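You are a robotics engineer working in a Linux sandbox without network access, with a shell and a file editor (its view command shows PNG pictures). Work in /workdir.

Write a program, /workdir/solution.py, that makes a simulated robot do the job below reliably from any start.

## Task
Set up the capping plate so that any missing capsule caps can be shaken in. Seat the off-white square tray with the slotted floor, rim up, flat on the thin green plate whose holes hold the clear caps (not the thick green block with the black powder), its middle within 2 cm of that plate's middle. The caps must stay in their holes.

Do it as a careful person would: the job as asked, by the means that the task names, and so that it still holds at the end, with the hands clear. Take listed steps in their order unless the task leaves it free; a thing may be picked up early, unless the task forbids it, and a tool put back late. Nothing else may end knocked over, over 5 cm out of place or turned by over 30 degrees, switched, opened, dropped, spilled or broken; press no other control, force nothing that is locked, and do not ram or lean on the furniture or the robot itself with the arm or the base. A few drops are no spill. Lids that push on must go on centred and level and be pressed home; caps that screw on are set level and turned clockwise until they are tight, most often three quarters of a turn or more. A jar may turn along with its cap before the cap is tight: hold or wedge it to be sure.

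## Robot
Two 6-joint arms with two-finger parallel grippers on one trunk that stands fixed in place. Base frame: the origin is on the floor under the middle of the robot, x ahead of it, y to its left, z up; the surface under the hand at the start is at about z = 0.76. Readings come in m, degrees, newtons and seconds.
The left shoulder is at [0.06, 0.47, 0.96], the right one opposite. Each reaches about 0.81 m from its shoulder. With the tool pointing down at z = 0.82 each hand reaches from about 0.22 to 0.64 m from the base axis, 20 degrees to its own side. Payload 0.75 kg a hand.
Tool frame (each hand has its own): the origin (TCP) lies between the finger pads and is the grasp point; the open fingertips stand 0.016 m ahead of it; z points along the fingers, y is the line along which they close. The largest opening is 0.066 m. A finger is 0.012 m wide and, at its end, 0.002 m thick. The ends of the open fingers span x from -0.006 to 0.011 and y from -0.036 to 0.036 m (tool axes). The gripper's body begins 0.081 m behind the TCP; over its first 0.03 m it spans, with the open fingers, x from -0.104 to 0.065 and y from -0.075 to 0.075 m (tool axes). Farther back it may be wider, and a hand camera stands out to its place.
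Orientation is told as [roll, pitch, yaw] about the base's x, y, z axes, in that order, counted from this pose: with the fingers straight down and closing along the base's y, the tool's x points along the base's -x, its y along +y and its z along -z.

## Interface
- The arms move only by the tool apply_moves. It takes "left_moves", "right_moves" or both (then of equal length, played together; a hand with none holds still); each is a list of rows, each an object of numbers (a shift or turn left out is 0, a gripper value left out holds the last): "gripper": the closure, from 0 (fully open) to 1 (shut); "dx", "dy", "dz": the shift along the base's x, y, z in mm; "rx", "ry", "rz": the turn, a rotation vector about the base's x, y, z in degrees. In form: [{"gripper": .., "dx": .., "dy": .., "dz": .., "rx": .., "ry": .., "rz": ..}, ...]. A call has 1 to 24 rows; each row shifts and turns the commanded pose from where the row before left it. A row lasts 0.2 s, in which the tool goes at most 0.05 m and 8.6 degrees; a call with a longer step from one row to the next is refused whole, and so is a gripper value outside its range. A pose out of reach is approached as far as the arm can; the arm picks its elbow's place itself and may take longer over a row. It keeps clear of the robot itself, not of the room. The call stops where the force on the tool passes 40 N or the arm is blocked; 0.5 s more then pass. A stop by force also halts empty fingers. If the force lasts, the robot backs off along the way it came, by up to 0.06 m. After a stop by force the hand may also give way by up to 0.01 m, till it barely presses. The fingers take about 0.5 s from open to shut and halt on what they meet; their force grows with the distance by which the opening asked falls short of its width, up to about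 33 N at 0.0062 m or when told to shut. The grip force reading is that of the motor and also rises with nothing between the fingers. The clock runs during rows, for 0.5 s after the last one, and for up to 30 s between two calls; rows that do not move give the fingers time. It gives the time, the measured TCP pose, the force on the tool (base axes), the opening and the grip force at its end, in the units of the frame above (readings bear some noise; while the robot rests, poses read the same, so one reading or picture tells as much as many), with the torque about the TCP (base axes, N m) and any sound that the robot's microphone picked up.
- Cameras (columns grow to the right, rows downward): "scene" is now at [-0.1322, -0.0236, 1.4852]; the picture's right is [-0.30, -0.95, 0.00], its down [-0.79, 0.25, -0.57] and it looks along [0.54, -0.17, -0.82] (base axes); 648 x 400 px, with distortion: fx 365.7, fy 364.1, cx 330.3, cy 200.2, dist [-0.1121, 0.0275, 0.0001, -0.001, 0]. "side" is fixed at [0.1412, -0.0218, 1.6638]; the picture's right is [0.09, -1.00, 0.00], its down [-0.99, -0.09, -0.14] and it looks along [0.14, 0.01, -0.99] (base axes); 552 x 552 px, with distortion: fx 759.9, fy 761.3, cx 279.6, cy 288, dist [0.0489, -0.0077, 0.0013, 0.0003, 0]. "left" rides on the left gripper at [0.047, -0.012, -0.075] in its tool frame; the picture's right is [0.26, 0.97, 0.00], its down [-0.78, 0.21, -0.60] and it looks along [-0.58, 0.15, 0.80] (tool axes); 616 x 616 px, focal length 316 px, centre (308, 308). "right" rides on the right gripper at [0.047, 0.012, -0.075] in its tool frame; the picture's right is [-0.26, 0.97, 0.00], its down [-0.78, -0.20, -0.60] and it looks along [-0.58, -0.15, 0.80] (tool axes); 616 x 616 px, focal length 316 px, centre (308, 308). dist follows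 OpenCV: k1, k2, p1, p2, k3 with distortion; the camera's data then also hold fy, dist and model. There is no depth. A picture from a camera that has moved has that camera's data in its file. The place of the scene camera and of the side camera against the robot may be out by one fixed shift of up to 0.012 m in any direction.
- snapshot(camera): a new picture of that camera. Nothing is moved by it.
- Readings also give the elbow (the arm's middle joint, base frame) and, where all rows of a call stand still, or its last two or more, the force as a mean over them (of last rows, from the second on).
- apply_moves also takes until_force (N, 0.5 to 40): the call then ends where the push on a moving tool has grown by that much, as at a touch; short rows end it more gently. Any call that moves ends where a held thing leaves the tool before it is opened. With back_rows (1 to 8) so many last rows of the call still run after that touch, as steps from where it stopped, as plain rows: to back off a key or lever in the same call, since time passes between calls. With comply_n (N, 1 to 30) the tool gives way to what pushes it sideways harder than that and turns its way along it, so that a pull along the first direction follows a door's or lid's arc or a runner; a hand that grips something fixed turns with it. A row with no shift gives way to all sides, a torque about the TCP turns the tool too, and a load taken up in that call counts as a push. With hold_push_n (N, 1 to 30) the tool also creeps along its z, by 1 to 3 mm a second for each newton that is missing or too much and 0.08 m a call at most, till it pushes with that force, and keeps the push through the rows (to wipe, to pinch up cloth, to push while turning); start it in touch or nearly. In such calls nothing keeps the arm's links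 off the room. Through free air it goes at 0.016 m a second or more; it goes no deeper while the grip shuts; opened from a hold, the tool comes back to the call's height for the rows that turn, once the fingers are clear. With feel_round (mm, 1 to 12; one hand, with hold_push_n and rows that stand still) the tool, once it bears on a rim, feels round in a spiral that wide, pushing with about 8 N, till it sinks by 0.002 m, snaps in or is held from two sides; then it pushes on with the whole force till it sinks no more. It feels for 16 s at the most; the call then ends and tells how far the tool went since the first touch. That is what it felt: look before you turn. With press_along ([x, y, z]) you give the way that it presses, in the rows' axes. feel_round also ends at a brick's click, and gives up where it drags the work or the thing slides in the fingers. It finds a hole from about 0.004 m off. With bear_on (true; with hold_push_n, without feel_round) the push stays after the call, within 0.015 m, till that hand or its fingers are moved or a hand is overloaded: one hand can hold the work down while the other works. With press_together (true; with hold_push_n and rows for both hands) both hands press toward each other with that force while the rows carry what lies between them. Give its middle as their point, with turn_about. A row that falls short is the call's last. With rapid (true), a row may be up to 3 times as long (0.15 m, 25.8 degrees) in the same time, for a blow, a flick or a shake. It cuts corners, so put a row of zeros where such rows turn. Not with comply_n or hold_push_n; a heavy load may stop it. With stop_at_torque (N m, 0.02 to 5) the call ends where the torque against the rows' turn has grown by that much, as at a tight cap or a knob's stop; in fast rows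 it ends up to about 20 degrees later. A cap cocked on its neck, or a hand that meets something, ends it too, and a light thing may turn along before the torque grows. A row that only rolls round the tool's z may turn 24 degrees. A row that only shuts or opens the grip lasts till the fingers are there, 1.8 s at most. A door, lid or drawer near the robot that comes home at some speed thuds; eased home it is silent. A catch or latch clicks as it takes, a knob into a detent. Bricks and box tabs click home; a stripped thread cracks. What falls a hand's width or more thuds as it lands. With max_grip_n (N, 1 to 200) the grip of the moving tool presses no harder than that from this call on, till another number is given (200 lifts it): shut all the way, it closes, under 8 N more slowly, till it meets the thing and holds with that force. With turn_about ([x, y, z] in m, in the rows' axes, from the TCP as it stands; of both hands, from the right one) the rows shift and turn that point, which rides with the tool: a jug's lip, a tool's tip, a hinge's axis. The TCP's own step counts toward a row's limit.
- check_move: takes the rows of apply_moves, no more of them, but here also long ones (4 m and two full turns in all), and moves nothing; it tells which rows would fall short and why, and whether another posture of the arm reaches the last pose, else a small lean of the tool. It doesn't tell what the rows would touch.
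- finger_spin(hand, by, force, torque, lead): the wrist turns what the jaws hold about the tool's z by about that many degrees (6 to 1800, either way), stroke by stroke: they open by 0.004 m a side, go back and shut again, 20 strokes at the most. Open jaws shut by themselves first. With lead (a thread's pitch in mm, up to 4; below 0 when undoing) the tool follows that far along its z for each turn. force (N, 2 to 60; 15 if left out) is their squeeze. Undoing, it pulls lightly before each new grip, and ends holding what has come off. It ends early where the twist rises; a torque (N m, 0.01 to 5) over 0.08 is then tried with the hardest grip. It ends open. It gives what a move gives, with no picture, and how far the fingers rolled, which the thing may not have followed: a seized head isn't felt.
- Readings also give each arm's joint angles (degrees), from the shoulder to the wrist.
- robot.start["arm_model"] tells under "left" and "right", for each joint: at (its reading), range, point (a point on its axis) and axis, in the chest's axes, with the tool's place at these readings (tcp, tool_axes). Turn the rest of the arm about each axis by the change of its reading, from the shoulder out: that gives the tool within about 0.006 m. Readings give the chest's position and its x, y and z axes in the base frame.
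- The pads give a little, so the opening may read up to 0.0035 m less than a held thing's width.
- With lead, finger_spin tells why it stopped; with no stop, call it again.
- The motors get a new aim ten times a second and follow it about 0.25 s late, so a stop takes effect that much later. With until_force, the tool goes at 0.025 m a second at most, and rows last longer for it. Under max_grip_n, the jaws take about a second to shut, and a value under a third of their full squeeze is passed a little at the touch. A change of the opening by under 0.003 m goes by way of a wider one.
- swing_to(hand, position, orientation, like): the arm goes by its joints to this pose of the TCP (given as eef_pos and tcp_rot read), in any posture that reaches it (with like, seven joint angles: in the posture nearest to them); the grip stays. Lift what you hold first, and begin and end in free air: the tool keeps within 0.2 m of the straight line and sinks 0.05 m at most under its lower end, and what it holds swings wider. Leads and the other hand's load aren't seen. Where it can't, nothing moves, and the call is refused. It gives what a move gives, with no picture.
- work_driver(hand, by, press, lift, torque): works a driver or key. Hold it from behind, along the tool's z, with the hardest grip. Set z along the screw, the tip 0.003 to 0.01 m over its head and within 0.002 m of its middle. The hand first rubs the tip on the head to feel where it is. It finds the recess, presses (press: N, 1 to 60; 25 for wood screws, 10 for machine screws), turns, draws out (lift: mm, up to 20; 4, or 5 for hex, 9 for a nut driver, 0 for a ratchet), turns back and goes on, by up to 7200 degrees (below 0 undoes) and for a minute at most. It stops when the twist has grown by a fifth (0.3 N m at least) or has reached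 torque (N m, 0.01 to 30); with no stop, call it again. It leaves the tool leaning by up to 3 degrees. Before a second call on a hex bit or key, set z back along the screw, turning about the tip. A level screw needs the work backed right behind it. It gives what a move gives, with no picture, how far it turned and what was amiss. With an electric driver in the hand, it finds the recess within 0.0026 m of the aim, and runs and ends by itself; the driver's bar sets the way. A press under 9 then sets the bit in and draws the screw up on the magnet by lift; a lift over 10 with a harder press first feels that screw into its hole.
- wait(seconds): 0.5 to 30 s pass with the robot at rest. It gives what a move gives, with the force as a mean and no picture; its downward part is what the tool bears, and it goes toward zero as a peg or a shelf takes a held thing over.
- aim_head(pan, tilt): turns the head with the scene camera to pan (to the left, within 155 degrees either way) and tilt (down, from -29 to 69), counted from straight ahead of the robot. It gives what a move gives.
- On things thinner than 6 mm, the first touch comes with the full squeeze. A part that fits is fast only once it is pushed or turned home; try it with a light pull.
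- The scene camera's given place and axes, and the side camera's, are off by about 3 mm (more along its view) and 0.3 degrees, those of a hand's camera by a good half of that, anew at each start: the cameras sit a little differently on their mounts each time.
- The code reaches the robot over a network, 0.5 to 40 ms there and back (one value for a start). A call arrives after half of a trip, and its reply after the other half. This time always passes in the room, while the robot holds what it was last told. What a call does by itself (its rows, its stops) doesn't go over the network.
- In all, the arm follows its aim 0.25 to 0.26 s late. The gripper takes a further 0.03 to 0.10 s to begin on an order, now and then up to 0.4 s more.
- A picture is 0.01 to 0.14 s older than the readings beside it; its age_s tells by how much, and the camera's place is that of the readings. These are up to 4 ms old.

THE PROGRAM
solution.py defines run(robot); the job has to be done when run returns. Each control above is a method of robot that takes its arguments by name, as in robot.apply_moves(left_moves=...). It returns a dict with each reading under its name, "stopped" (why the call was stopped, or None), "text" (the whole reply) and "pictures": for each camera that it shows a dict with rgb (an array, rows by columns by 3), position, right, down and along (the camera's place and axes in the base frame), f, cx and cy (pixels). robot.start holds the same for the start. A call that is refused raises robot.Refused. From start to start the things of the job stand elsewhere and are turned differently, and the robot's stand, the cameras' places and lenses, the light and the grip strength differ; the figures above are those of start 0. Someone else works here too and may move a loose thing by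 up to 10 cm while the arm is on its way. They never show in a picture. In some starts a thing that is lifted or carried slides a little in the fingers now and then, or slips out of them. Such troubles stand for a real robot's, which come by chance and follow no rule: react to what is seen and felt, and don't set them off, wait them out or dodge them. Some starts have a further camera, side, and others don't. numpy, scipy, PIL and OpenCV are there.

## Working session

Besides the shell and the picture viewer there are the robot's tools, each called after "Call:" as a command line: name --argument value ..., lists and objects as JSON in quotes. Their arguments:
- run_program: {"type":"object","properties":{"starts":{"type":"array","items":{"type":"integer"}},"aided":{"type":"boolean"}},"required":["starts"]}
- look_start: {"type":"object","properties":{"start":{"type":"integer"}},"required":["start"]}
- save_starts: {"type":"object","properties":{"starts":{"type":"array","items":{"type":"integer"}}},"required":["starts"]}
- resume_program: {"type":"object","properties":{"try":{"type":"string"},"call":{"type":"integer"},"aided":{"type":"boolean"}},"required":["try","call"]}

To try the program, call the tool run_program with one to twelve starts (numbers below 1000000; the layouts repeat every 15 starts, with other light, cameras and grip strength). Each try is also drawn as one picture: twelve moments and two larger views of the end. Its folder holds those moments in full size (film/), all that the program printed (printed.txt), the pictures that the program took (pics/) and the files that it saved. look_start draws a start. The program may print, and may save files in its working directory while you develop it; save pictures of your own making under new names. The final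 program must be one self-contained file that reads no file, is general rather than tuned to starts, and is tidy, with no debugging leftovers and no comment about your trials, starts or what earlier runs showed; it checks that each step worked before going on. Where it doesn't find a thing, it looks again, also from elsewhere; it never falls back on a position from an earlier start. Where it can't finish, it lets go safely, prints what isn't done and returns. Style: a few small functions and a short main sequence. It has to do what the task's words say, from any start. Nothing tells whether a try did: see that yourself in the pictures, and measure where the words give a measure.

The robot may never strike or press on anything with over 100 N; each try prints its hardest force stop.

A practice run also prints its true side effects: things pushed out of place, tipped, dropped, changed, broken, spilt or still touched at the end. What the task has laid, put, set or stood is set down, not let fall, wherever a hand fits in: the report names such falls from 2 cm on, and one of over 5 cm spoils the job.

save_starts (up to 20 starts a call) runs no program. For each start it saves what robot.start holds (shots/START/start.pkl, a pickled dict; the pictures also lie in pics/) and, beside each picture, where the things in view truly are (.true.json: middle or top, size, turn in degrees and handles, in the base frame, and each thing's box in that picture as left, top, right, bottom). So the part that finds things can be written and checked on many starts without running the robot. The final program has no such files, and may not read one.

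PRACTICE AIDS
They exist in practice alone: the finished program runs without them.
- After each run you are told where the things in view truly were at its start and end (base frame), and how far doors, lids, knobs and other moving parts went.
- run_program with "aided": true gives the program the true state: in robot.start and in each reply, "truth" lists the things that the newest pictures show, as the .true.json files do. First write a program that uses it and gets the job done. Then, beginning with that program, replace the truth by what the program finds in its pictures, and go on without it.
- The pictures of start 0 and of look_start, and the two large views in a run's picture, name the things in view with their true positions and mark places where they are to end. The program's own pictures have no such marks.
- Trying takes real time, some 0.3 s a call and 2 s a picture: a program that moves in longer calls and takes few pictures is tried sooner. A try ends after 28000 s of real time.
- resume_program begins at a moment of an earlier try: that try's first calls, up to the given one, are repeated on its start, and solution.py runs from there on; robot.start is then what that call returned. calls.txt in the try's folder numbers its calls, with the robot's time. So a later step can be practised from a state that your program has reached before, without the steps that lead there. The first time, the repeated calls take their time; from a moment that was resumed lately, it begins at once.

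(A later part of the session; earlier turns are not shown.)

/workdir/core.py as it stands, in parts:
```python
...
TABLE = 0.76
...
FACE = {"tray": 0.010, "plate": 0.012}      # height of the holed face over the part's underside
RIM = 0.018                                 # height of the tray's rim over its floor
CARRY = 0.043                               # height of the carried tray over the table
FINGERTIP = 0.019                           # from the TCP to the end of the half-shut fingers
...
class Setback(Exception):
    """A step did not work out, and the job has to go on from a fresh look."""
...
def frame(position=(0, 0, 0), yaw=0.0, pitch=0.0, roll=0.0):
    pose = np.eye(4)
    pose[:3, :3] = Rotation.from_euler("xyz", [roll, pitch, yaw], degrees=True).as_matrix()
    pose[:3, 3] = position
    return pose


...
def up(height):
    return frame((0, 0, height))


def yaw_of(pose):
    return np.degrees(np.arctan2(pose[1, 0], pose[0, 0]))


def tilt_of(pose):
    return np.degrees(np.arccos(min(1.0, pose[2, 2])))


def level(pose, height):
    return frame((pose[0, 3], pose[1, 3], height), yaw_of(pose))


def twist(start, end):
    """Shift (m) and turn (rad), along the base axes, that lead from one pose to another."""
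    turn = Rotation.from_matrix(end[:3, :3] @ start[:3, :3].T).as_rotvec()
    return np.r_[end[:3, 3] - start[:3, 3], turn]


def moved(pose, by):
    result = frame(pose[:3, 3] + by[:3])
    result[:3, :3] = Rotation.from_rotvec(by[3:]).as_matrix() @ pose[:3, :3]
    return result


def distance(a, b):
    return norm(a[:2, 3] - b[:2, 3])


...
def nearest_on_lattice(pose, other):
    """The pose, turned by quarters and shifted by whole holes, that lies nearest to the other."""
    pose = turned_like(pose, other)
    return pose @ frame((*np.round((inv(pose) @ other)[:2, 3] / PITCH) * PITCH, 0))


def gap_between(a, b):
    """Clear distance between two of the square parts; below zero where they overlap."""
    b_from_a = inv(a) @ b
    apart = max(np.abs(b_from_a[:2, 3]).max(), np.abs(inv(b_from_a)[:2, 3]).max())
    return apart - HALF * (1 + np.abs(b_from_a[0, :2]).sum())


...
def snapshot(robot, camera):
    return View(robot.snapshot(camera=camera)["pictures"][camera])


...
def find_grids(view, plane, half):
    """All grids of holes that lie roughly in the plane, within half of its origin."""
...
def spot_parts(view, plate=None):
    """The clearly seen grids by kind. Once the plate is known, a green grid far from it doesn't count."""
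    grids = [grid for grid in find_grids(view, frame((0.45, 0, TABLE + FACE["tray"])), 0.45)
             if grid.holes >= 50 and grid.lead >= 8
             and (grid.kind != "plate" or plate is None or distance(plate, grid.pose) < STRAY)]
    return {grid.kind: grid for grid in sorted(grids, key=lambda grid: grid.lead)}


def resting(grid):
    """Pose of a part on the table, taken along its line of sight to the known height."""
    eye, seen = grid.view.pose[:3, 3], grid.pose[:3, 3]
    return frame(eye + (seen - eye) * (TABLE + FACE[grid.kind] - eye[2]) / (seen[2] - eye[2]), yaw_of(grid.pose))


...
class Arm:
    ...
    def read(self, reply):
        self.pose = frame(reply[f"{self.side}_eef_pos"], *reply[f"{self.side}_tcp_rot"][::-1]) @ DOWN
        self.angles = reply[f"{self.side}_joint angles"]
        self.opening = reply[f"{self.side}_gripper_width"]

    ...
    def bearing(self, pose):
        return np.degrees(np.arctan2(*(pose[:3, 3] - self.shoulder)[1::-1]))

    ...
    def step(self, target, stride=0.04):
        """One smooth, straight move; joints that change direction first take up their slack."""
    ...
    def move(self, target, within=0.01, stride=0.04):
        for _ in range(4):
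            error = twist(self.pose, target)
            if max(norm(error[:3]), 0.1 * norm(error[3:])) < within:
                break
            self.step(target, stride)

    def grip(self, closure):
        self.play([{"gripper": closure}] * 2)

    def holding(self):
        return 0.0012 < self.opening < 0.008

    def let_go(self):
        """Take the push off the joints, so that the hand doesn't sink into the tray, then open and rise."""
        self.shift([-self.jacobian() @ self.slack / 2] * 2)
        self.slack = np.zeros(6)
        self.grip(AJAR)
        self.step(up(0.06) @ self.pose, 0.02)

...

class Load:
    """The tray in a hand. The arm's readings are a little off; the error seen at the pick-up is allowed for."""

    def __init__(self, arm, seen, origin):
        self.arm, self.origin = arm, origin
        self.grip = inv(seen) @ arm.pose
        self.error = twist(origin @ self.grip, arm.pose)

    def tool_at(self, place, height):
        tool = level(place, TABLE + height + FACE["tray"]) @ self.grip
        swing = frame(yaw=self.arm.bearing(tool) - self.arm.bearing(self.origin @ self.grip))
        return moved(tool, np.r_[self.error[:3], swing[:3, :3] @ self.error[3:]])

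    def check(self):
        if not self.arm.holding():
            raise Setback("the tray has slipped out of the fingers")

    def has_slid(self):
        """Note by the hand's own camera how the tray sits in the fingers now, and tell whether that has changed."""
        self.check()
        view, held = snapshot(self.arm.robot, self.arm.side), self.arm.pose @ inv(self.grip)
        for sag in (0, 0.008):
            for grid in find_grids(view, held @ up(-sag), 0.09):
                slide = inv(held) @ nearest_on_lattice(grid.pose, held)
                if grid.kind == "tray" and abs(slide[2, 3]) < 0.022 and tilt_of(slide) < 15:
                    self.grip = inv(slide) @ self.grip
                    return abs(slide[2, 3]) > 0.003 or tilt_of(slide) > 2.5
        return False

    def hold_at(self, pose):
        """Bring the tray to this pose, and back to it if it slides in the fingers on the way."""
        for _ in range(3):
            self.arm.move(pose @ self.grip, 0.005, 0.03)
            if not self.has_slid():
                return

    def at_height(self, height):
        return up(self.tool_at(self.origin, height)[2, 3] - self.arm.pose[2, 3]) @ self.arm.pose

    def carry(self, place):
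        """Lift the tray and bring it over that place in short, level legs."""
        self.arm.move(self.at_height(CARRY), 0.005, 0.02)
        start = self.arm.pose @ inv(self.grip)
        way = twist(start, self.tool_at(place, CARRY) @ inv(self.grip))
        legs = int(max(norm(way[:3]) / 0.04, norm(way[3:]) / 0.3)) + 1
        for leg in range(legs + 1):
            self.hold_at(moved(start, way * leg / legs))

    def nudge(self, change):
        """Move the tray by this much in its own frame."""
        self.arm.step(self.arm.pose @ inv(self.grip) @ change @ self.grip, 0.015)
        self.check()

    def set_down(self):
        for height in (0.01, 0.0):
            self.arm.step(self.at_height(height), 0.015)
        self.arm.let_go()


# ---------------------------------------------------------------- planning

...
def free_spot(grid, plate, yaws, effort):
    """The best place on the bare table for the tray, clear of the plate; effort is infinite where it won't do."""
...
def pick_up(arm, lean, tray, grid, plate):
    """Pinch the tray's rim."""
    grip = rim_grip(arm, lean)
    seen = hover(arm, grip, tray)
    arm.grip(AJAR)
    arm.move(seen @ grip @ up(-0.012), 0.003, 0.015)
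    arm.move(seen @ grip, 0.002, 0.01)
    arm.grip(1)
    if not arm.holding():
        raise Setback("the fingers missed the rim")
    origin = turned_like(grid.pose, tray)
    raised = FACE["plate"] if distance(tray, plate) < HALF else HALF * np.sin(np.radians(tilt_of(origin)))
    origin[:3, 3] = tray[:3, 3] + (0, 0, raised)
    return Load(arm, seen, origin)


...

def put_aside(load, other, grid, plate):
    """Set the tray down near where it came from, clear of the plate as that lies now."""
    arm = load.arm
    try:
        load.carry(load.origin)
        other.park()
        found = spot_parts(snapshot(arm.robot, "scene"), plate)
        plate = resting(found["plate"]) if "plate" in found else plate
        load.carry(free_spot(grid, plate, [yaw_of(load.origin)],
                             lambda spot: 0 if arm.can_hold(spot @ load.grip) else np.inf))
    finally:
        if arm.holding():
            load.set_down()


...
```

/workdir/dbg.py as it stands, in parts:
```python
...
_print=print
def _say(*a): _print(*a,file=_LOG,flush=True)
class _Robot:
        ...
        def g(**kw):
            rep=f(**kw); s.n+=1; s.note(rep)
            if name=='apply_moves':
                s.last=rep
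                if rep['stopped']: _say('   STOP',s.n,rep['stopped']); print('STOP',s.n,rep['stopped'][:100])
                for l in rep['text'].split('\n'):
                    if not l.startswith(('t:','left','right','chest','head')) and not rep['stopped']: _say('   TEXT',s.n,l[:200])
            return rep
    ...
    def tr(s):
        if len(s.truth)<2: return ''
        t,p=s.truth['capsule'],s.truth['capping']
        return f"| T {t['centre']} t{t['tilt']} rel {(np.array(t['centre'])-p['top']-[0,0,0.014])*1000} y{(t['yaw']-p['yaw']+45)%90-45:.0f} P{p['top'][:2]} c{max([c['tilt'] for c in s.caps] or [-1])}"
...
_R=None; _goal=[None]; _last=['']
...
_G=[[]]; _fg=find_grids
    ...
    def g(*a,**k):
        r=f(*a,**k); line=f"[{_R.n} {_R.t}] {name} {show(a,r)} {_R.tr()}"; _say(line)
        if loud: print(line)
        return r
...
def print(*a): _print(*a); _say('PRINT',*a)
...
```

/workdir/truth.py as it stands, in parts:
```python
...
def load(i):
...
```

```bash
cd /workdir && python - <<'EOF'
s=open('core.py').read()
old=s[s.index("class Load:"):s.index("# ---------------------------------------------------------------- planning")]
new='''class Load:
    """The tray in a hand. The arm's readings are a little off; the error seen at the pick-up is allowed for."""

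    def __init__(self, arm, seen, origin, plate):
        self.arm, self.origin, self.plate = arm, origin, plate
        self.grip = inv(seen) @ arm.pose
        self.error = twist(origin @ self.grip, arm.pose)

    def pose(self):
        return self.arm.pose @ inv(self.grip)

    def tool_at(self, place, height):
        tool = level(place, TABLE + height + FACE["tray"]) @ self.grip
        swing = frame(yaw=self.arm.bearing(tool) - self.arm.bearing(self.origin @ self.grip))
        return moved(tool, np.r_[self.error[:3], swing[:3, :3] @ self.error[3:]])

    def at_height(self, height):
        return up(self.tool_at(self.origin, height)[2, 3] - self.arm.pose[2, 3]) @ self.arm.pose

    def slide(self):
        """How the tray has shifted in the fingers since the last look, by the hand's own camera."""
        view = snapshot(self.arm.robot, self.arm.side)
        for sag in (0, 0.008):
            for grid in find_grids(view, self.pose() @ up(-sag), 0.09):
                slide = inv(self.pose()) @ nearest_on_lattice(grid.pose, self.pose())
                if grid.kind == "tray" and abs(slide[2, 3]) < 0.022 and tilt_of(slide) < 15:
                    return slide
        return np.eye(4)

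    def stayed_put(self):
        """Note how the tray sits in the fingers now. A hold that has become too shallow is given up."""
        if not self.arm.holding():
            raise Setback("the tray has slipped out of the fingers")
        slide = self.slide()
        self.grip = inv(slide) @ self.grip
        if RIM - (self.grip @ up(FINGERTIP))[2, 3] < LEAST_HOLD:
            self.give_up()
        return abs(slide[2, 3]) < 0.004 and tilt_of(slide) < 3

    def give_up(self):
        self.set_down()
        raise Setback("the tray has worked loose in the fingers")

    def hold_at(self, pose):
        """Bring the tray to this pose, and back to it if it slides in the fingers on the way."""
        for _ in range(3):
            self.arm.move(pose @ self.grip, 0.005, 0.03)
            if self.stayed_put():
                return
        self.give_up()

    def carry(self, place):
        """Lift the tray and bring it over that place in short, level legs."""
        self.arm.move(self.at_height(CARRY), 0.005, 0.02)
        start = self.pose()
        way = twist(start, self.tool_at(place, CARRY) @ inv(self.grip))
        legs = int(max(norm(way[:3]) / 0.04, norm(way[3:]) / 0.3)) + 1
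        for leg in range(legs + 1):
            self.hold_at(moved(start, way * leg / legs))

    def nudge(self, change):
        """Move the tray by this much in its own frame."""
        self.arm.step(self.pose() @ change @ self.grip, 0.015)
        self.stayed_put()

    def set_down(self):
        """Lower the tray onto what lies under it, the table or the caps, and let go."""
        rest = CAP_TOPS if gap_between(self.plate, self.pose()) < 0 else 0
        for height in (rest + 0.01, rest):
            self.arm.step(self.at_height(height), 0.015)
        self.arm.let_go()


'''
s=s.replace(old,new)
s=s.replace('''CARRY = 0.043 ''','''CAP_TOPS = 0.015                            # height of the caps' mouths over the table
LEAST_HOLD = 0.006                          # so much of the rim has to stay between the fingers
CARRY = 0.043 ''')
s=s.replace("    return Load(arm, seen, origin)\n","    return Load(arm, seen, origin, plate)\n")
s=s.replace('''def put_aside(load, other, grid, plate):''','''def put_aside(load, other, grid):''')
s=s.replace('''        found = spot_parts(snapshot(arm.robot, "scene"), plate)
        plate = resting(found["plate"]) if "plate" in found else plate
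        load.carry(free_spot(grid, plate, [yaw_of(load.origin)],''','''        found = spot_parts(snapshot(arm.robot, "scene"), load.plate)
        if "plate" in found:
            load.plate = resting(found["plate"])
        load.carry(free_spot(grid, load.plate, [yaw_of(load.origin)],''')
s=s.replace("put_aside(load, other, grid, plate)","put_aside(load, other, grid)")
open('core.py','w').write(s)
EOF
cat > exp_slide.py <<'EOF'

_hs=Load.slide
def _h(self):
    sl=_hs(self); depth=RIM-(inv(sl)@self.grip@up(FINGERTIP))[2,3]
    _say(f"[{_R.n} {_R.t}] SLID {'same' if (sl==np.eye(4)).all() else ''} {sl[:3,3]*1000} t{tilt_of(sl):.1f} depth {depth*1000:.1f} w{self.arm.opening} {[(g.kind,int(g.holes)) for g in _G[0]]} {_R.tr()}")
    if abs(sl[2,3])>=0.004 or tilt_of(sl)>=3: _print(f"[{_R.n}] slide {sl[:3,3]*1000} t{tilt_of(sl):.1f} depth {depth*1000:.1f}")
    return sl
Load.slide=_h
EOF
cat core.py dbg.py exp_slide.py > solution.py; python -c "import ast;ast.parse(open('solution.py').read())"; awk 'length>120{print FILENAME": "FNR": "length}' core.py; grep -n "put_aside\|\.check()" core.py; grep -h "Looking again" runs/01[0-2]_*/printed.txt -l
```

```text
692:def put_aside(load, other, grid):
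731:            put_aside(load, other, grid)
runs/010_start15/printed.txt
runs/012_start20/printed.txt
runs/012_start21/printed.txt
runs/012_start27/printed.txt
```

Call:
run_program --starts '[112,107,113,114,115,116]' --aided true

```text
start 112: the program ran to its end; ended at 142 s after 125 calls; force stops 0; side effects: none; picture: runs/019_start112/film.png
truly, at the start (base frame, m): capsule shaker tray middle [0.396, 0.197, 0.774], turned 108.0 degrees; capping plate face top [0.444, -0.077, 0.772], turned 125.0 degrees; capsule cap middle [0.363, -0.062, 0.77], turned 162.0 degrees; capsule cap middle [0.377, -0.083, 0.77], turned 44.0 degrees; capsule cap middle [0.385, -0.094, 0.77], turned -111.0 degrees; capsule cap middle [0.381, -0.065, 0.77], turned -22.0 degrees; capsule cap middle [0.373, -0.055, 0.77], turned -165.0 degrees; capsule cap middle [0.388, -0.076, 0.77], turned 65.0 degrees; capsule cap middle [0.396, -0.087, 0.77], turned 17.0 degrees; capsule cap middle [0.392, -0.058, 0.77], turned 128.0 degrees; capsule cap middle [0.384, -0.047, 0.77], turned 145.0 degrees; capsule cap middle [0.399, -0.069, 0.77], turned 47.0 degrees; capsule cap middle [0.403, -0.097, 0.77], turned -158.0 degrees; capsule cap middle [0.402, -0.051, 0.77], turned 50.0 degrees; capsule cap middle [0.395, -0.04, 0.77], turned -14.0 degrees; capsule cap middle [0.41, -0.061, 0.77], turned 5.0 degrees
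truly, at the end (base frame, m): capsule shaker tray middle [0.444, -0.078, 0.786], turned -145.0 degrees; capping plate face top [0.444, -0.077, 0.772], turned 125.0 degrees; capping plate middle [0.444, -0.077, 0.766], turned 125.0 degrees; kitchen scale tare button middle [0.6, -0.469, 0.779], slid to -0.0 (shut 0.0, open 0.002); sprung hole plate middle [0.66, 0.4, 0.793], slid to -0.0 (shut 0.0, open 0.014); powder guard frame middle [0.66, 0.4, 0.802], turned -90.0 degrees; body plate middle [0.66, 0.4, 0.784], turned -90.0 degrees; middle plate middle [0.627, 0.136, 0.764], turned -91.0 degrees; pill box's Monday lid middle [0.572, -0.604, 0.784], turned to -0.0 degrees (shut 0.0, open 125.0); kitchen scale middle [0.69, -0.42, 0.769], turned -94.0 degrees
truly, parts that move: sprung hole plate slides from 0 (shut) to 14 (open) mm: -0 at the start, -0 to -0 on the way, -0 at the end; pill box's Monday lid turns from 0 (shut) to 125 (open) degrees: -0 at the start, -0 to -0 on the way, -0 at the end; pill box's Tuesday lid turns from 0 (shut) to 125 (open) degrees: -0 at the start, -0 to -0 on the way, -0 at the end; pill box's Wednesday lid turns from 0 (shut) to 125 (open) degrees: -0 at the start, -0 to -0 on the way, -0 at the end; kitchen scale tare button slides from 0 (shut) to 2 (open) mm: -0 at the start, -0 to -0 on the way, -0 at the end
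Looking again: the tray has been moved
STOP 59 stopped in row 3 (right hand): the held thing left the tool; the commanded pose is now the measured 
Looking again: the right hand was stopped: stopped in row 3 (right hand): the held thing left the tool; the commanded pose is now the measured one
[110] slide [-0.5 -0.4 -6.2] t4.0 depth 9.7
[122 135.5] seat (2, 'OFF [ 0.2 -0.6 -0.7] y0.3 t0.4') | T [0.444, -0.078, 0.786] t0 rel [ 0. -1.  0.] y0 P[0.444, -0.077] c4
The tray is seated on the capping plate.

start 107: the program ran to its end; ended at 103 s after 102 calls; force stops 0; side effects: none; picture: runs/019_start107/film.png
truly, at the start (base frame, m): capsule shaker tray middle [0.47, 0.183, 0.774], turned -142.0 degrees; capping plate face top [0.395, -0.153, 0.772], turned -91.0 degrees; capsule cap middle [0.337, -0.12, 0.77], turned 2.0 degrees; capsule cap middle [0.363, -0.146, 0.77], turned -95.0 degrees; capsule cap middle [0.337, -0.094, 0.77], turned -170.0 degrees; capping plate middle [0.395, -0.153, 0.766], turned -91.0 degrees; middle plate middle [0.727, 0.086, 0.764], turned -91.0 degrees
truly, at the end (base frame, m): capsule shaker tray middle [0.396, -0.153, 0.786], turned 179.0 degrees; capping plate face top [0.395, -0.153, 0.772], turned -91.0 degrees; capsule cap middle [0.336, -0.198, 0.77], turned -32.0 degrees; capping plate middle [0.395, -0.153, 0.766], turned -91.0 degrees
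truly, parts that move: sprung hole plate slides from 0 (shut) to 14 (open) mm: -0 at the start, -0 to -0 on the way, -0 at the end
[23] slide [-0.3  0.3 -5.6] t1.0 depth 9.3
[98 94.7] seat (2, 'OFF [ 0.7 -0.1 -1.1] y0.1 t0.2') | T [0.396, -0.153, 0.786] t0 rel [1. 0. 0.] y0 P[0.395, -0.153] c9
The tray is seated on the capping plate.

start 113: the program ran to its end; ended at 73 s after 72 calls; force stops 0; side effects: none; picture: runs/019_start113/film.png
truly, at the start (base frame, m): capsule shaker tray middle [0.394, 0.06, 0.774], turned -116.0 degrees; capping plate face top [0.403, -0.165, 0.772], turned 19.0 degrees; capsule cap middle [0.379, -0.235, 0.77], turned -36.0 degrees; capsule cap middle [0.366, -0.239, 0.77], turned -61.0 degrees; capsule cap middle [0.391, -0.231, 0.77], turned 111.0 degrees; capsule cap middle [0.375, -0.223, 0.77], turned -3.0 degrees; capsule cap middle [0.362, -0.227, 0.77], turned 146.0 degrees; capsule cap middle [0.387, -0.219, 0.77], turned 111.0 degrees; capsule cap middle [0.403, -0.227, 0.77], turned -20.0 degrees; capsule cap middle [0.37, -0.211, 0.77], turned 23.0 degrees; capsule cap middle [0.358, -0.215, 0.77], turned -100.0 degrees; capsule cap middle [0.399, -0.215, 0.77], turned 129.0 degrees; capsule cap middle [0.383, -0.206, 0.77], turned 80.0 degrees; capsule cap middle [0.395, -0.202, 0.77], turned -126.0 degrees; capsule cap middle [0.412, -0.21, 0.77], turned 119.0 degrees; capsule cap middle [0.366, -0.198, 0.77], turned -43.0 degrees
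truly, at the end (base frame, m): capsule shaker tray middle [0.405, -0.165, 0.786], turned -71.0 degrees; capping plate face top [0.404, -0.165, 0.772], turned 19.0 degrees; capsule cap middle [0.38, -0.235, 0.77], turned -36.0 degrees; capsule cap middle [0.364, -0.227, 0.77], turned 146.0 degrees; capsule cap middle [0.397, -0.202, 0.77], turned -126.0 degrees; capsule cap middle [0.38, -0.194, 0.77], turned -57.0 degrees; capsule cap middle [0.367, -0.157, 0.77], turned 72.0 degrees; capsule cap middle [0.396, -0.161, 0.77], turned -23.0 degrees; capping plate middle [0.404, -0.165, 0.766], turned 19.0 degrees; capsule cap middle [0.392, -0.148, 0.77], turned -13.0 degrees; capsule cap middle [0.342, -0.124, 0.77], turned -83.0 degrees; capsule cap middle [0.433, -0.148, 0.77], turned -99.0 degrees; capsule cap middle [0.429, -0.136, 0.77], turned -100.0 degrees; capsule cap middle [0.462, -0.152, 0.77], turned -15.0 degrees; filled capsule body middle [0.615, 0.254, 0.785], turned 175.0 degrees; filled capsule body middle [0.628, 0.254, 0.785], turned -84.0 degrees
[69 66.3] seat (2, 'OFF [ 1.6  0.5 -1. ] y0.1 t0.3') | T [0.405, -0.165, 0.786] t0 rel [1. 0. 0.] y0 P[0.404, -0.165] c5
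The tray is seated on the capping plate.

start 114: the program ran to its end; ended at 112 s after 106 calls; force stops 0; side effects: none; picture: runs/019_start114/film.png
truly, at the start (base frame, m): capsule shaker tray middle [0.414, 0.133, 0.774], turned 41.0 degrees; capping plate face top [0.375, -0.197, 0.772], turned -52.0 degrees; capsule cap middle [0.41, -0.211, 0.77], turned -171.0 degrees; capsule cap middle [0.402, -0.2, 0.77], turned -29.0 degrees; capsule cap middle [0.421, -0.203, 0.77], turned -130.0 degrees; capsule cap middle [0.413, -0.192, 0.77], turned -37.0 degrees; capsule cap middle [0.4, -0.219, 0.77], turned -170.0 degrees; capsule cap middle [0.392, -0.208, 0.77], turned -14.0 degrees; capsule cap middle [0.418, -0.221, 0.77], turned -126.0 degrees; capsule cap middle [0.428, -0.213, 0.77], turned -48.0 degrees; capsule cap middle [0.394, -0.19, 0.77], turned 23.0 degrees; capsule cap middle [0.408, -0.229, 0.77], turned 116.0 degrees; capsule cap middle [0.405, -0.182, 0.77], turned 30.0 degrees; capsule cap middle [0.431, -0.195, 0.77], turned -111.0 degrees; capsule cap middle [0.384, -0.198, 0.77], turned 17.0 degrees; capsule cap middle [0.39, -0.227, 0.77], turned -178.0 degrees
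truly, at the end (base frame, m): capsule shaker tray middle [0.376, -0.197, 0.786], turned 38.0 degrees; capping plate face top [0.375, -0.197, 0.772], turned -52.0 degrees; capsule cap middle [0.352, -0.24, 0.77], turned 64.0 degrees; capsule cap middle [0.344, -0.23, 0.77], turned -148.0 degrees; capsule cap middle [0.335, -0.22, 0.77], turned 46.0 degrees; capsule cap middle [0.317, -0.217, 0.77], turned -95.0 degrees; capsule cap middle [0.327, -0.21, 0.77], turned 59.0 degrees; capsule cap middle [0.34, -0.183, 0.77], turned -128.0 degrees; capping plate middle [0.375, -0.197, 0.766], turned -52.0 degrees; sprung hole plate middle [0.66, 0.3, 0.793], slid to -0.0 (shut 0.0, open 0.014); powder guard frame middle [0.66, 0.3, 0.802], turned -90.0 degrees; body plate middle [0.66, 0.3, 0.784], turned -90.0 degrees; kitchen scale tare button middle [0.6, -0.569, 0.779], slid to -0.0 (shut 0.0, open 0.002)
truly, parts that move: sprung hole plate slides from 0 (shut) to 14 (open) mm: -0 at the start, -0 to -0 on the way, -0 at the end; pill box's Monday lid turns from 0 (shut) to 125 (open) degrees: -0 at the start, -0 to -0 on the way, -0 at the end; pill box's Tuesday lid turns from 0 (shut) to 125 (open) degrees: -0 at the start, -0 to -0 on the way, -0 at the end; pill box's Wednesday lid turns from 0 (shut) to 125 (open) degrees: -0 at the start, -0 to -0 on the way, -0 at the end; pill box's Thursday lid turns from 0 (shut) to 125 (open) degrees: -0 at the start, -0 to -0 on the way, -0 at the end; kitchen scale tare button slides from 0 (shut) to 2 (open) mm: -0 at the start, -0 to -0 on the way, -0 at the end
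[102 105.0] seat (2, 'OFF [1.2 0.1 0.1] y0.0 t0.2') | T [0.376, -0.197, 0.786] t0 rel [1. 0. 0.] y0 P[0.375, -0.197] c8
The tray is seated on the capping plate.

start 115: the program ran to its end; ended at 68 s after 62 calls; force stops 0; side effects: none; picture: runs/019_start115/film.png
truly, at the start (base frame, m): capsule shaker tray middle [0.343, 0.025, 0.774], turned 141.0 degrees; capping plate face top [0.494, -0.194, 0.772], turned -100.0 degrees; capsule cap middle [0.452, -0.246, 0.77], turned 53.0 degrees; capsule cap middle [0.439, -0.244, 0.77], turned -22.0 degrees; capsule cap middle [0.426, -0.242, 0.77], turned 147.0 degrees; capsule cap middle [0.477, -0.251, 0.77], turned -131.0 degrees; capsule cap middle [0.454, -0.233, 0.77], turned 77.0 degrees; capsule cap middle [0.441, -0.231, 0.77], turned 172.0 degrees; capsule cap middle [0.467, -0.236, 0.77], turned -35.0 degrees; capsule cap middle [0.428, -0.229, 0.77], turned -40.0 degrees; capsule cap middle [0.444, -0.218, 0.77], turned -35.0 degrees; capsule cap middle [0.469, -0.223, 0.77], turned 28.0 degrees; capsule cap middle [0.431, -0.216, 0.77], turned -62.0 degrees; capsule cap middle [0.446, -0.205, 0.77], turned 16.0 degrees; capsule cap middle [0.433, -0.203, 0.77], turned -75.0 degrees; capsule cap middle [0.448, -0.193, 0.77], turned 164.0 degrees
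truly, at the end (base frame, m): capsule shaker tray middle [0.494, -0.194, 0.786], turned 170.0 degrees; capping plate face top [0.494, -0.194, 0.772], turned -100.0 degrees; capping plate middle [0.494, -0.194, 0.766], turned -100.0 degrees; sprung hole plate middle [0.66, 0.35, 0.793], slid to -0.0 (shut 0.0, open 0.014); kitchen scale tare button middle [0.6, -0.519, 0.779], slid to -0.0 (shut 0.0, open 0.002); powder guard frame middle [0.66, 0.35, 0.802], turned -90.0 degrees; body plate middle [0.66, 0.35, 0.784], turned -90.0 degrees
truly, parts that move: sprung hole plate slides from 0 (shut) to 14 (open) mm: -0 at the start, -0 to -0 on the way, -0 at the end; pill box's Monday lid turns from 0 (shut) to 125 (open) degrees: -0 at the start, -0 to -0 on the way, -0 at the end; pill box's Tuesday lid turns from 0 (shut) to 125 (open) degrees: -0 at the start, -0 to -0 on the way, -0 at the end; pill box's Wednesday lid turns from 0 (shut) to 125 (open) degrees: -0 at the start, -0 to -0 on the way, -0 at the end; kitchen scale tare button slides from 0 (shut) to 2 (open) mm: -0 at the start, -0 to -0 on the way, -0 at the end; pill box's Thursday lid turns from 0 (shut) to 125 (open) degrees: -0 at the start, -0 to -0 on the way, -0 at the end
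[59 61.3] seat (2, 'OFF [-0.1  0.2 -0.3] y-0.3 t0.1') | T [0.494, -0.194, 0.786] t0 rel [0. 0. 0.] y0 P[0.494, -0.194] c7
The tray is seated on the capping plate.

start 116: the program ran to its end; ended at 153 s after 135 calls; force stops 0; side effects: none; picture: runs/019_start116/film.png
truly, at the start (base frame, m): capsule shaker tray middle [0.378, 0.188, 0.774], turned -93.0 degrees; capping plate face top [0.444, -0.115, 0.772], turned 13.0 degrees; capsule cap middle [0.376, -0.084, 0.77], turned -102.0 degrees; capsule cap middle [0.379, -0.097, 0.77], turned -129.0 degrees; capsule cap middle [0.383, -0.11, 0.77], turned 128.0 degrees; capsule cap middle [0.402, -0.078, 0.77], turned -36.0 degrees; capping plate middle [0.444, -0.115, 0.766], turned 13.0 degrees; middle plate middle [0.627, 0.136, 0.764], turned -91.0 degrees; powder guard frame middle [0.66, 0.4, 0.802], turned -90.0 degrees; sprung hole plate middle [0.66, 0.4, 0.793], slid to -0.0 (shut 0.0, open 0.014)
truly, at the end (base frame, m): capsule shaker tray middle [0.444, -0.115, 0.786], turned -76.0 degrees; capping plate face top [0.444, -0.115, 0.772], turned 13.0 degrees; capping plate middle [0.444, -0.115, 0.766], turned 13.0 degrees; kitchen scale tare button middle [0.6, -0.469, 0.779], slid to -0.0 (shut 0.0, open 0.002); sprung hole plate middle [0.66, 0.4, 0.793], slid to -0.0 (shut 0.0, open 0.014); powder guard frame middle [0.66, 0.4, 0.802], turned -90.0 degrees; body plate middle [0.66, 0.4, 0.784], turned -90.0 degrees; middle plate middle [0.627, 0.136, 0.764], turned -91.0 degrees; pill box's Monday lid middle [0.572, -0.604, 0.784], turned to -0.0 degrees (shut 0.0, open 125.0); kitchen scale middle [0.69, -0.42, 0.769], turned -94.0 degrees
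truly, parts that move: sprung hole plate slides from 0 (shut) to 14 (open) mm: -0 at the start, -0 to -0 on the way, -0 at the end; kitchen scale tare button slides from 0 (shut) to 2 (open) mm: -0 at the start, -0 to -0 on the way, -0 at the end; pill box's Monday lid turns from 0 (shut) to 125 (open) degrees: -0 at the start, -0 to -0 on the way, -0 at the end; pill box's Tuesday lid turns from 0 (shut) to 125 (open) degrees: -0 at the start, -0 to -0 on the way, -0 at the end; pill box's Wednesday lid turns from 0 (shut) to 125 (open) degrees: -0 at the start, -0 to -0 on the way, -0 at the end
Looking again: the tray has been moved
[116] slide [-1.1 -0.3 -4. ] t2.9 depth 11.7
[132 145.9] seat (2, 'OFF [-0.1  0.7 -0.6] y0.3 t0.3') | T [0.444, -0.115, 0.786] t0 rel [0. 0. 0.] y1 P[0.444, -0.115] c4
The tray is seated on the capping plate.
```

```bash
cd /workdir && for d in runs/019_*; do echo $d $(grep -c "SLID same" $d/log.txt) $(grep SLID $d/log.txt | sed 's/.*depth \([-0-9.]*\).*/\1/' | tr '\n' ' '); done; grep -h "SLID" runs/019_*/log.txt | sed "s/.*('tray', \([0-9]*\)).*/\1/" | sort -n | uniq -c | head -8
```

```text
runs/019_start107 0 15.8 14.8 15.0 15.0 15.2 9.3 9.8 9.1 13.6 13.3 12.9 13.4 13.3 12.7 12.8 12.3 12.2 11.8 15.0 14.8 12.1 11.3 11.6 11.8 11.9 12.6 12.6 11.2 12.2
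runs/019_start112 3 15.0 14.3 14.2 15.0 14.5 14.0 14.7 13.7 13.7 13.7 14.9 13.8 15.3 15.3 16.9 13.9 13.8 16.2 14.7 14.0 14.4 15.0 13.9 14.7 15.9 9.7 9.1 10.8
runs/019_start113 0 14.8 16.8 16.7 14.8 15.5 15.4 13.7 14.1 14.3 13.8 13.8 14.4 14.8 14.0 14.9 13.3 14.3 13.5 15.1 13.9
runs/019_start114 0 14.1 15.4 15.5 14.8 14.5 15.4 14.6 14.8 16.1 16.4 15.5 16.4 18.0 16.2 15.3 16.1 15.4 14.6 15.8 15.9 17.2 14.9 16.9 15.8 16.5 16.7 16.2 15.2
runs/019_start115 0 15.6 14.3 14.7 12.9 12.5 13.1 14.3 13.3 15.6 13.8 14.4 14.7 14.2 13.4 13.4 13.2 13.8 14.9
runs/019_start116 0 13.8 14.1 13.8 13.8 13.6 14.1 14.0 13.2 12.6 13.7 14.6 13.0 14.8 15.0 15.2 15.2 13.3 14.6 14.8 15.6 15.1 15.2 16.0 16.3 15.1 15.8 11.7 11.5 11.0 10.9 10.6
      4 24
      4 25
      2 26
     13 27
      6 28
      8 29
      5 30
     12 31
```

```bash
cd /workdir && grep -n "SLID" runs/019_start112/log.txt | cut -c1-200 | sed -n 5,14p; python - <<'EOF'
import glob
from PIL import Image
fs=sorted(glob.glob('runs/019_start112/pics/*_right.png'))
print([f[-13:-4] for f in fs])
ims=[Image.open(f).convert('RGB').resize((462,462)) for f in fs[3:9]]
W=Image.new("RGB",(462*3,462*2))
for k,i in enumerate(ims): W.paste(i,(462*(k%3),462*(k//3)))
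W.save("m_own2.png")
EOF
```

```text
27:[32 37.9] SLID  [-0.3 -0.2 -0.5] t0.3 depth 14.5 w0.0021 [('tray', 35)] | T [0.346, 0.169, 0.815] t0 rel [-98. 246.  29.] y-9 P[0.444, -0.077] c0
29:[34 39.4] SLID  [0.1 0.  0.1] t0.4 depth 14.0 w0.0021 [('tray', 35)] | T [0.336, 0.13, 0.817] t1 rel [-108.  207.   31.] y-7 P[0.444, -0.077] c0
31:[36 41.0] SLID  [0.4 0.1 0.2] t0.4 depth 14.7 w0.0021 [('tray', 36)] | T [0.327, 0.093, 0.818] t1 rel [-117.  170.   32.] y-5 P[0.444, -0.077] c0
48:[56 68.5] SLID same [0. 0. 0.] t0.0 depth 13.7 w0.0037 [('tray', 49)] | T [0.325, 0.089, 0.774] t0 rel [-119.  166.  -12.] y-3 P[0.444, -0.077] c0
49:[57 68.5] SLID same [0. 0. 0.] t0.0 depth 13.7 w0.0037 [('tray', 54)] | T [0.325, 0.089, 0.774] t0 rel [-119.  166.  -12.] y-3 P[0.444, -0.077] c0
51:[58 68.5] SLID same [0. 0. 0.] t0.0 depth 13.7 w0.0037 [('tray', 54)] | T [0.325, 0.089, 0.774] t0 rel [-119.  166.  -12.] y-3 P[0.444, -0.077] c0
67:[77 95.0] SLID  [ 1.7 -0.8 -3.8] t2.3 depth 14.9 w0.002 [('tray', 24)] | T [0.325, 0.094, 0.813] t2 rel [-119.  171.   27.] y-4 P[0.444, -0.077] c0
69:[79 96.2] SLID  [ 0.   0.4 -0.2] t0.7 depth 13.8 w0.002 [('tray', 25)] | T [0.326, 0.09, 0.82] t2 rel [-118.  167.   34.] y-3 P[0.444, -0.077] c0
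71:[80 96.2] SLID  [-0.5 -1.3  1.5] t0.7 depth 15.3 w0.002 [('tray', 24)] | T [0.326, 0.09, 0.82] t2 rel [-118.  167.   34.] y-3 P[0.444, -0.077] c0
73:[82 98.0] SLID  [-0.4  0.2  0. ] t0.1 depth 15.3 w0.002 [('tray', 27)] | T [0.344, 0.059, 0.821] t2 rel [-100.  136.   35.] y8 P[0.444, -0.077] c0
['000_right', '056_right', '059_right', '066_right', '067_right', '068_right', '081_right', '084_right', '091_right', '094_right', '095_right', '097_right', '099_right', '102_right', '104_right', '106_right', '108_right', '111_right', '113_right', '119_right', '121_right', '123_right', '125_right', '129_right', '132_right', '135_right']
```

View /workdir/m_own2.png

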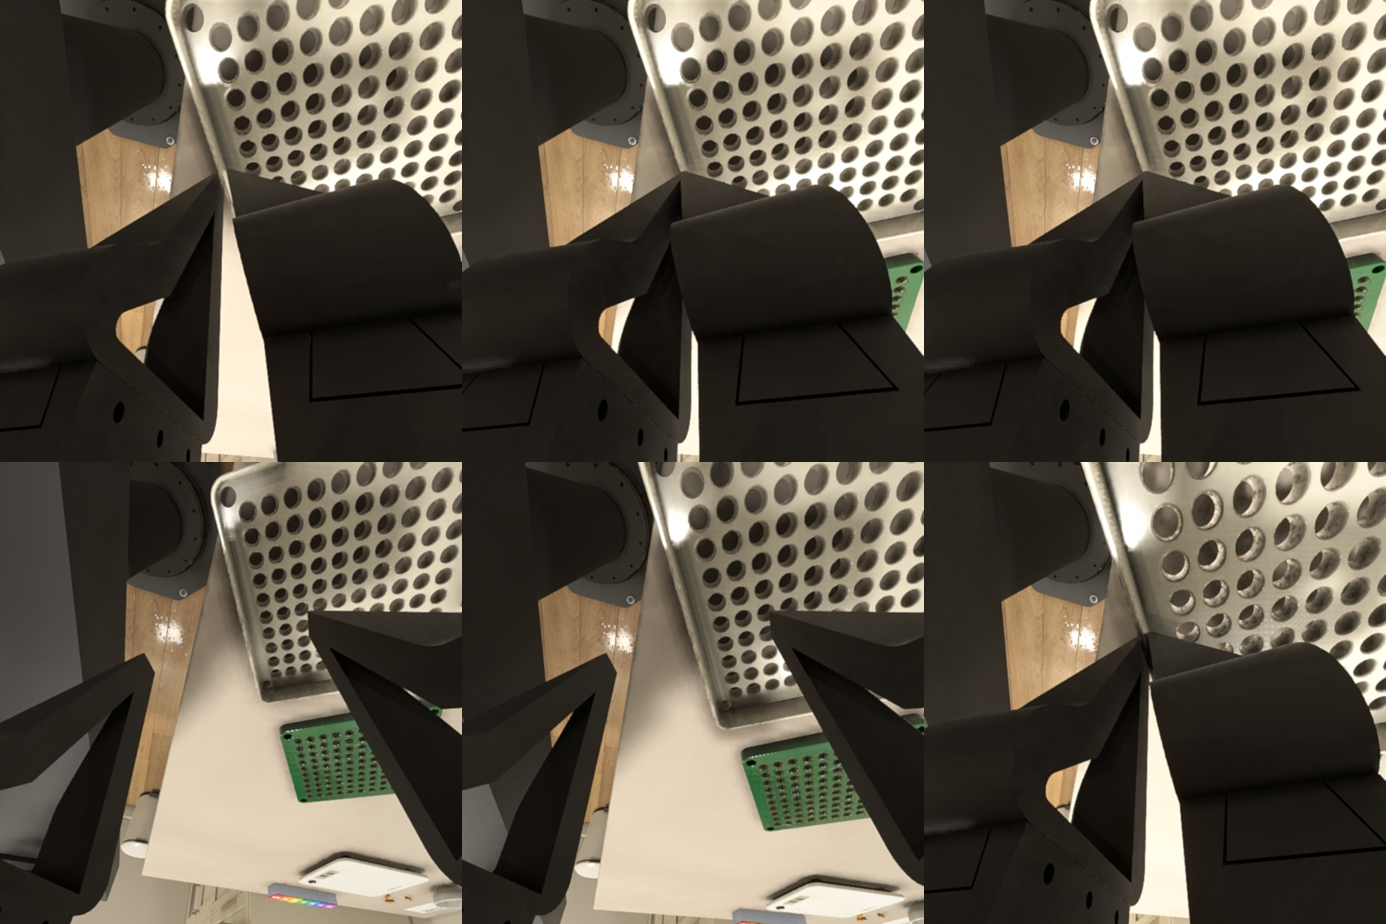

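```bash
cd /workdir && sed -i 's/^LEAST_HOLD = 0.006 /LEAST_HOLD = 0.007 /' core.py && cat > fault2.py <<'EOF'

_sp=Load.stayed_put; _done=set()
def _f(self):
    r=_sp(self); P=self.pose(); gap=gap_between(self.plate,P); dist=distance(self.plate,P)
    key='table' if gap>0.005 else 'half' if 0.085<dist<0.13 else 'most' if 0.03<dist<0.07 else 'low' if P[2,3]<TABLE+0.04 and dist<0.03 else None
    if key and key not in _done:
        _done.add(key); print('FORCED',key,_R.n,_R.tr()); self.give_up()
    return r
Load.stayed_put=_f
EOF
cat core.py dbg.py exp_slide.py fault2.py > solution.py
```

```text
(no output)
```

Call:
run_program --starts '[108,109,113]' --aided true

```text
start 108: the program ran to its end; ended at 206 s after 180 calls; force stops 0; side effects: none; picture: runs/020_start108/film.png
truly, at the start (base frame, m): capsule shaker tray middle [0.357, 0.123, 0.774], turned -9.0 degrees; capping plate face top [0.327, -0.087, 0.772], turned -114.0 degrees; capsule cap middle [0.297, -0.01, 0.77], turned 167.0 degrees; capsule cap middle [0.309, -0.015, 0.77], turned 14.0 degrees; capsule cap middle [0.32, -0.021, 0.77], turned 128.0 degrees; capsule cap middle [0.313, -0.102, 0.77], turned -20.0 degrees; capsule cap middle [0.296, -0.109, 0.77], turned 14.0 degrees; capsule cap middle [0.373, -0.128, 0.77], turned 11.0 degrees; capsule cap middle [0.344, -0.031, 0.77], turned 117.0 degrees; capsule cap middle [0.289, -0.092, 0.77], turned -53.0 degrees; capsule cap middle [0.356, -0.036, 0.77], turned 110.0 degrees; capsule cap middle [0.295, -0.08, 0.77], turned 43.0 degrees; capsule cap middle [0.291, -0.022, 0.77], turned -169.0 degrees; capsule cap middle [0.277, -0.087, 0.77], turned 3.0 degrees; capsule cap middle [0.303, -0.027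, 0.77], turned -135.0 degrees; capping plate middle [0.327, -0.087, 0.766], turned -114.0 degrees
truly, at the end (base frame, m): capsule shaker tray middle [0.327, -0.086, 0.787], turned -24.0 degrees; capping plate face top [0.328, -0.086, 0.772], turned -114.0 degrees; capsule cap middle [0.346, -0.158, 0.77], turned -43.0 degrees; capsule cap middle [0.32, -0.118, 0.77], turned 128.0 degrees; capping plate middle [0.328, -0.086, 0.766], turned -114.0 degrees; capsule cap middle [0.324, -0.077, 0.77], turned 91.0 degrees; capsule cap middle [0.312, -0.072, 0.77], turned -87.0 degrees; capsule cap middle [0.341, -0.071, 0.77], turned 106.0 degrees; capsule cap middle [0.329, -0.065, 0.77], turned -27.0 degrees; capsule cap middle [0.318, -0.06, 0.77], turned -16.0 degrees; capsule cap middle [0.347, -0.059, 0.77], turned 172.0 degrees; capsule cap middle [0.289, -0.061, 0.77], turned -14.0 degrees; capsule cap middle [0.306, -0.055, 0.77], turned 103.0 degrees; capsule cap middle [0.335, -0.053, 0.77], turned 113.0 degrees; capsule cap middle [0.294, -0.05, 0.77], turned -4.0 degrees; kitchen scale tare button middle [0.6, -0.419, 0.779], slid to -0.0 (shut 0.0, open 0.002)
truly, parts that move: kitchen scale tare button slides from 0 (shut) to 2 (open) mm: -0 at the start, -0 to -0 on the way, -0 at the end
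Looking again: the tray has been moved
FORCED table 29 | T [0.313, 0.212, 0.812] t1 rel [-14. 299.  26.] y21 P[0.327, -0.087] c0
Looking again: the tray has worked loose in the fingers
FORCED half 61 | T [0.325, 0.038, 0.818] t1 rel [ -2. 125.  32.] y3 P[0.327, -0.087] c0
Looking again: the tray has worked loose in the fingers
FORCED most 99 | T [0.324, -0.024, 0.815] t2 rel [-3. 63. 29.] y0 P[0.327, -0.087] c7
Looking again: the tray has worked loose in the fingers
FORCED low 143 | T [0.329, -0.089, 0.81] t1 rel [ 1. -3. 24.] y0 P[0.328, -0.086] c9
Looking again: the tray has worked loose in the fingers
Looking again: the left arm can't reach that far
Looking again: the left arm can't reach that far
Looking again: the left arm can't reach that far
Looking again: the left arm can't reach that far
Looking again: the left arm can't reach that far
Looking again: the left arm can't reach that far
Looking again: the left arm can't reach that far
Looking again: the left arm can't reach that far
Looking again: the left arm can't reach that far
Not done: the tray could not be seen seated on the capping plate.

start 109: the program ran to its end; ended at 212 s after 190 calls; force stops 0; side effects: none; picture: runs/020_start109/film.png
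truly, at the start (base frame, m): capsule shaker tray middle [0.381, 0.181, 0.774], turned -164.0 degrees; capping plate face top [0.35, -0.039, 0.772], turned -168.0 degrees; capsule cap middle [0.36, -0.057, 0.77], turned 159.0 degrees; capsule cap middle [0.335, -0.062, 0.77], turned -145.0 degrees; capsule cap middle [0.355, -0.031, 0.77], turned 37.0 degrees; capsule cap middle [0.34, -0.021, 0.77], turned 84.0 degrees; capsule cap middle [0.325, -0.078, 0.77], turned 114.0 degrees; capsule cap middle [0.353, -0.085, 0.77], turned -90.0 degrees; capsule cap middle [0.352, -0.019, 0.77], turned -141.0 degrees; capsule cap middle [0.309, -0.068, 0.77], turned 118.0 degrees; capsule cap middle [0.327, -0.09, 0.77], turned 132.0 degrees; capsule cap middle [0.312, -0.08, 0.77], turned -165.0 degrees; capsule cap middle [0.389, -0.064, 0.77], turned 8.0 degrees; capsule cap middle [0.324, -0.011, 0.77], turned -107.0 degrees; capsule cap middle [0.378, -0.013, 0.77], turned 116.0 degrees; capsule cap middle [0.363, -0.003, 0.77], turned 47.0 degrees
truly, at the end (base frame, m): capsule shaker tray middle [0.351, -0.04, 0.786], turned -168.0 degrees; capping plate face top [0.35, -0.039, 0.772], turned -168.0 degrees; capsule cap middle [0.318, -0.106, 0.77], turned 5.0 degrees; capsule cap middle [0.328, -0.09, 0.77], turned 134.0 degrees; capsule cap middle [0.389, -0.064, 0.77], turned 8.0 degrees; capsule cap middle [0.32, -0.052, 0.77], turned 74.0 degrees; capsule cap middle [0.304, -0.042, 0.77], turned 19.0 degrees; capsule cap middle [0.317, -0.039, 0.77], turned 67.0 degrees; capsule cap middle [0.33, -0.037, 0.77], turned -80.0 degrees; capping plate middle [0.35, -0.039, 0.766], turned -168.0 degrees; capsule cap middle [0.302, -0.029, 0.77], turned -103.0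 degrees; capsule cap middle [0.314, -0.027, 0.77], turned -39.0 degrees; capsule cap middle [0.327, -0.024, 0.77], turned 153.0 degrees; capsule cap middle [0.34, -0.021, 0.77], turned 84.0 degrees; capsule cap middle [0.353, -0.019, 0.77], turned -139.0 degrees; capsule cap middle [0.286, -0.019, 0.77], turned -15.0 degrees
truly, parts that move: sprung hole plate slides from 0 (shut) to 14 (open) mm: -0 at the start, -0 to -0 on the way, -0 at the end
FORCED table 17 | T [0.385, 0.177, 0.813] t1 rel [ 35. 216.  27.] y4 P[0.35, -0.039] c0
Looking again: the tray has worked loose in the fingers
FORCED half 46 | T [0.357, 0.079, 0.817] t1 rel [  7. 118.  31.] y1 P[0.35, -0.039] c0
Looking again: the tray has worked loose in the fingers
FORCED most 77 | T [0.343, 0.019, 0.816] t1 rel [-7. 58. 30.] y0 P[0.35, -0.039] c7
Looking again: the tray has worked loose in the fingers
FORCED low 123 | T [0.35, -0.04, 0.797] t1 rel [ 0. -1. 11.] y0 P[0.35, -0.039] c7
Looking again: the tray has worked loose in the fingers
[187 206.2] seat (2, 'OFF [ 1.3 -0.5 -0.7] y0.0 t0.4') | T [0.351, -0.04, 0.786] t0 rel [ 1. -1.  0.] y0 P[0.35, -0.039] c9
The tray is seated on the capping plate.

start 113: the program ran to its end; ended at 188 s after 170 calls; force stops 0; side effects: none; picture: runs/020_start113/film.png
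truly, at the start (base frame, m): capsule shaker tray middle [0.394, 0.06, 0.774], turned -116.0 degrees; capping plate face top [0.403, -0.165, 0.772], turned 19.0 degrees; capsule cap middle [0.379, -0.235, 0.77], turned -36.0 degrees; capsule cap middle [0.366, -0.239, 0.77], turned -61.0 degrees; capsule cap middle [0.391, -0.231, 0.77], turned 111.0 degrees; capsule cap middle [0.375, -0.223, 0.77], turned -3.0 degrees; capsule cap middle [0.362, -0.227, 0.77], turned 146.0 degrees; capsule cap middle [0.387, -0.219, 0.77], turned 111.0 degrees; capsule cap middle [0.403, -0.227, 0.77], turned -20.0 degrees; capsule cap middle [0.37, -0.211, 0.77], turned 23.0 degrees; capsule cap middle [0.358, -0.215, 0.77], turned -100.0 degrees; capsule cap middle [0.399, -0.215, 0.77], turned 129.0 degrees; capsule cap middle [0.383, -0.206, 0.77], turned 80.0 degrees; capsule cap middle [0.395, -0.202, 0.77], turned -126.0 degrees; capsule cap middle [0.412, -0.21, 0.77], turned 119.0 degrees; capsule cap middle [0.366, -0.198, 0.77], turned -43.0 degrees
truly, at the end (base frame, m): capsule shaker tray middle [0.403, -0.165, 0.786], turned -71.0 degrees; capping plate face top [0.403, -0.165, 0.772], turned 19.0 degrees; capsule cap middle [0.379, -0.235, 0.77], turned -36.0 degrees; capsule cap middle [0.363, -0.227, 0.77], turned 146.0 degrees; capsule cap middle [0.395, -0.202, 0.77], turned -126.0 degrees; capsule cap middle [0.378, -0.194, 0.77], turned -58.0 degrees; capsule cap middle [0.354, -0.161, 0.77], turned 151.0 degrees; capsule cap middle [0.366, -0.157, 0.77], turned 72.0 degrees; capsule cap middle [0.395, -0.161, 0.77], turned -27.0 degrees; capping plate middle [0.403, -0.165, 0.766], turned 19.0 degrees; capsule cap middle [0.391, -0.149, 0.77],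 turned -15.0 degrees; capsule cap middle [0.357, -0.132, 0.77], turned -30.0 degrees; capsule cap middle [0.432, -0.148, 0.77], turned -97.0 degrees; capsule cap middle [0.427, -0.136, 0.77], turned -101.0 degrees; capsule cap middle [0.461, -0.152, 0.77], turned -13.0 degrees; filled capsule body middle [0.615, 0.254, 0.785], turned 175.0 degrees
FORCED table 21 | T [0.392, 0.057, 0.81] t2 rel [-11. 222.  24.] y-45 P[0.403, -0.165] c0
Looking again: the tray has worked loose in the fingers
FORCED half 57 | T [0.398, -0.051, 0.818] t1 rel [ -5. 114.  32.] y-31 P[0.403, -0.165] c0
Looking again: the tray has worked loose in the fingers
FORCED most 85 | T [0.403, -0.126, 0.827] t2 rel [ 0. 39. 41.] y-22 P[0.403, -0.165] c3
Looking again: the tray has worked loose in the fingers
FORCED low 110 | T [0.401, -0.165, 0.814] t2 rel [-2.  0. 28.] y-17 P[0.403, -0.165] c3
Looking again: the tray has worked loose in the fingers
[167 180.9] seat (2, 'OFF [-0.5  0.7 -0.7] y0.2 t0.6') | T [0.403, -0.165, 0.786] t0 rel [0. 0. 0.] y0 P[0.403, -0.165] c6
The tray is seated on the capping plate.
```

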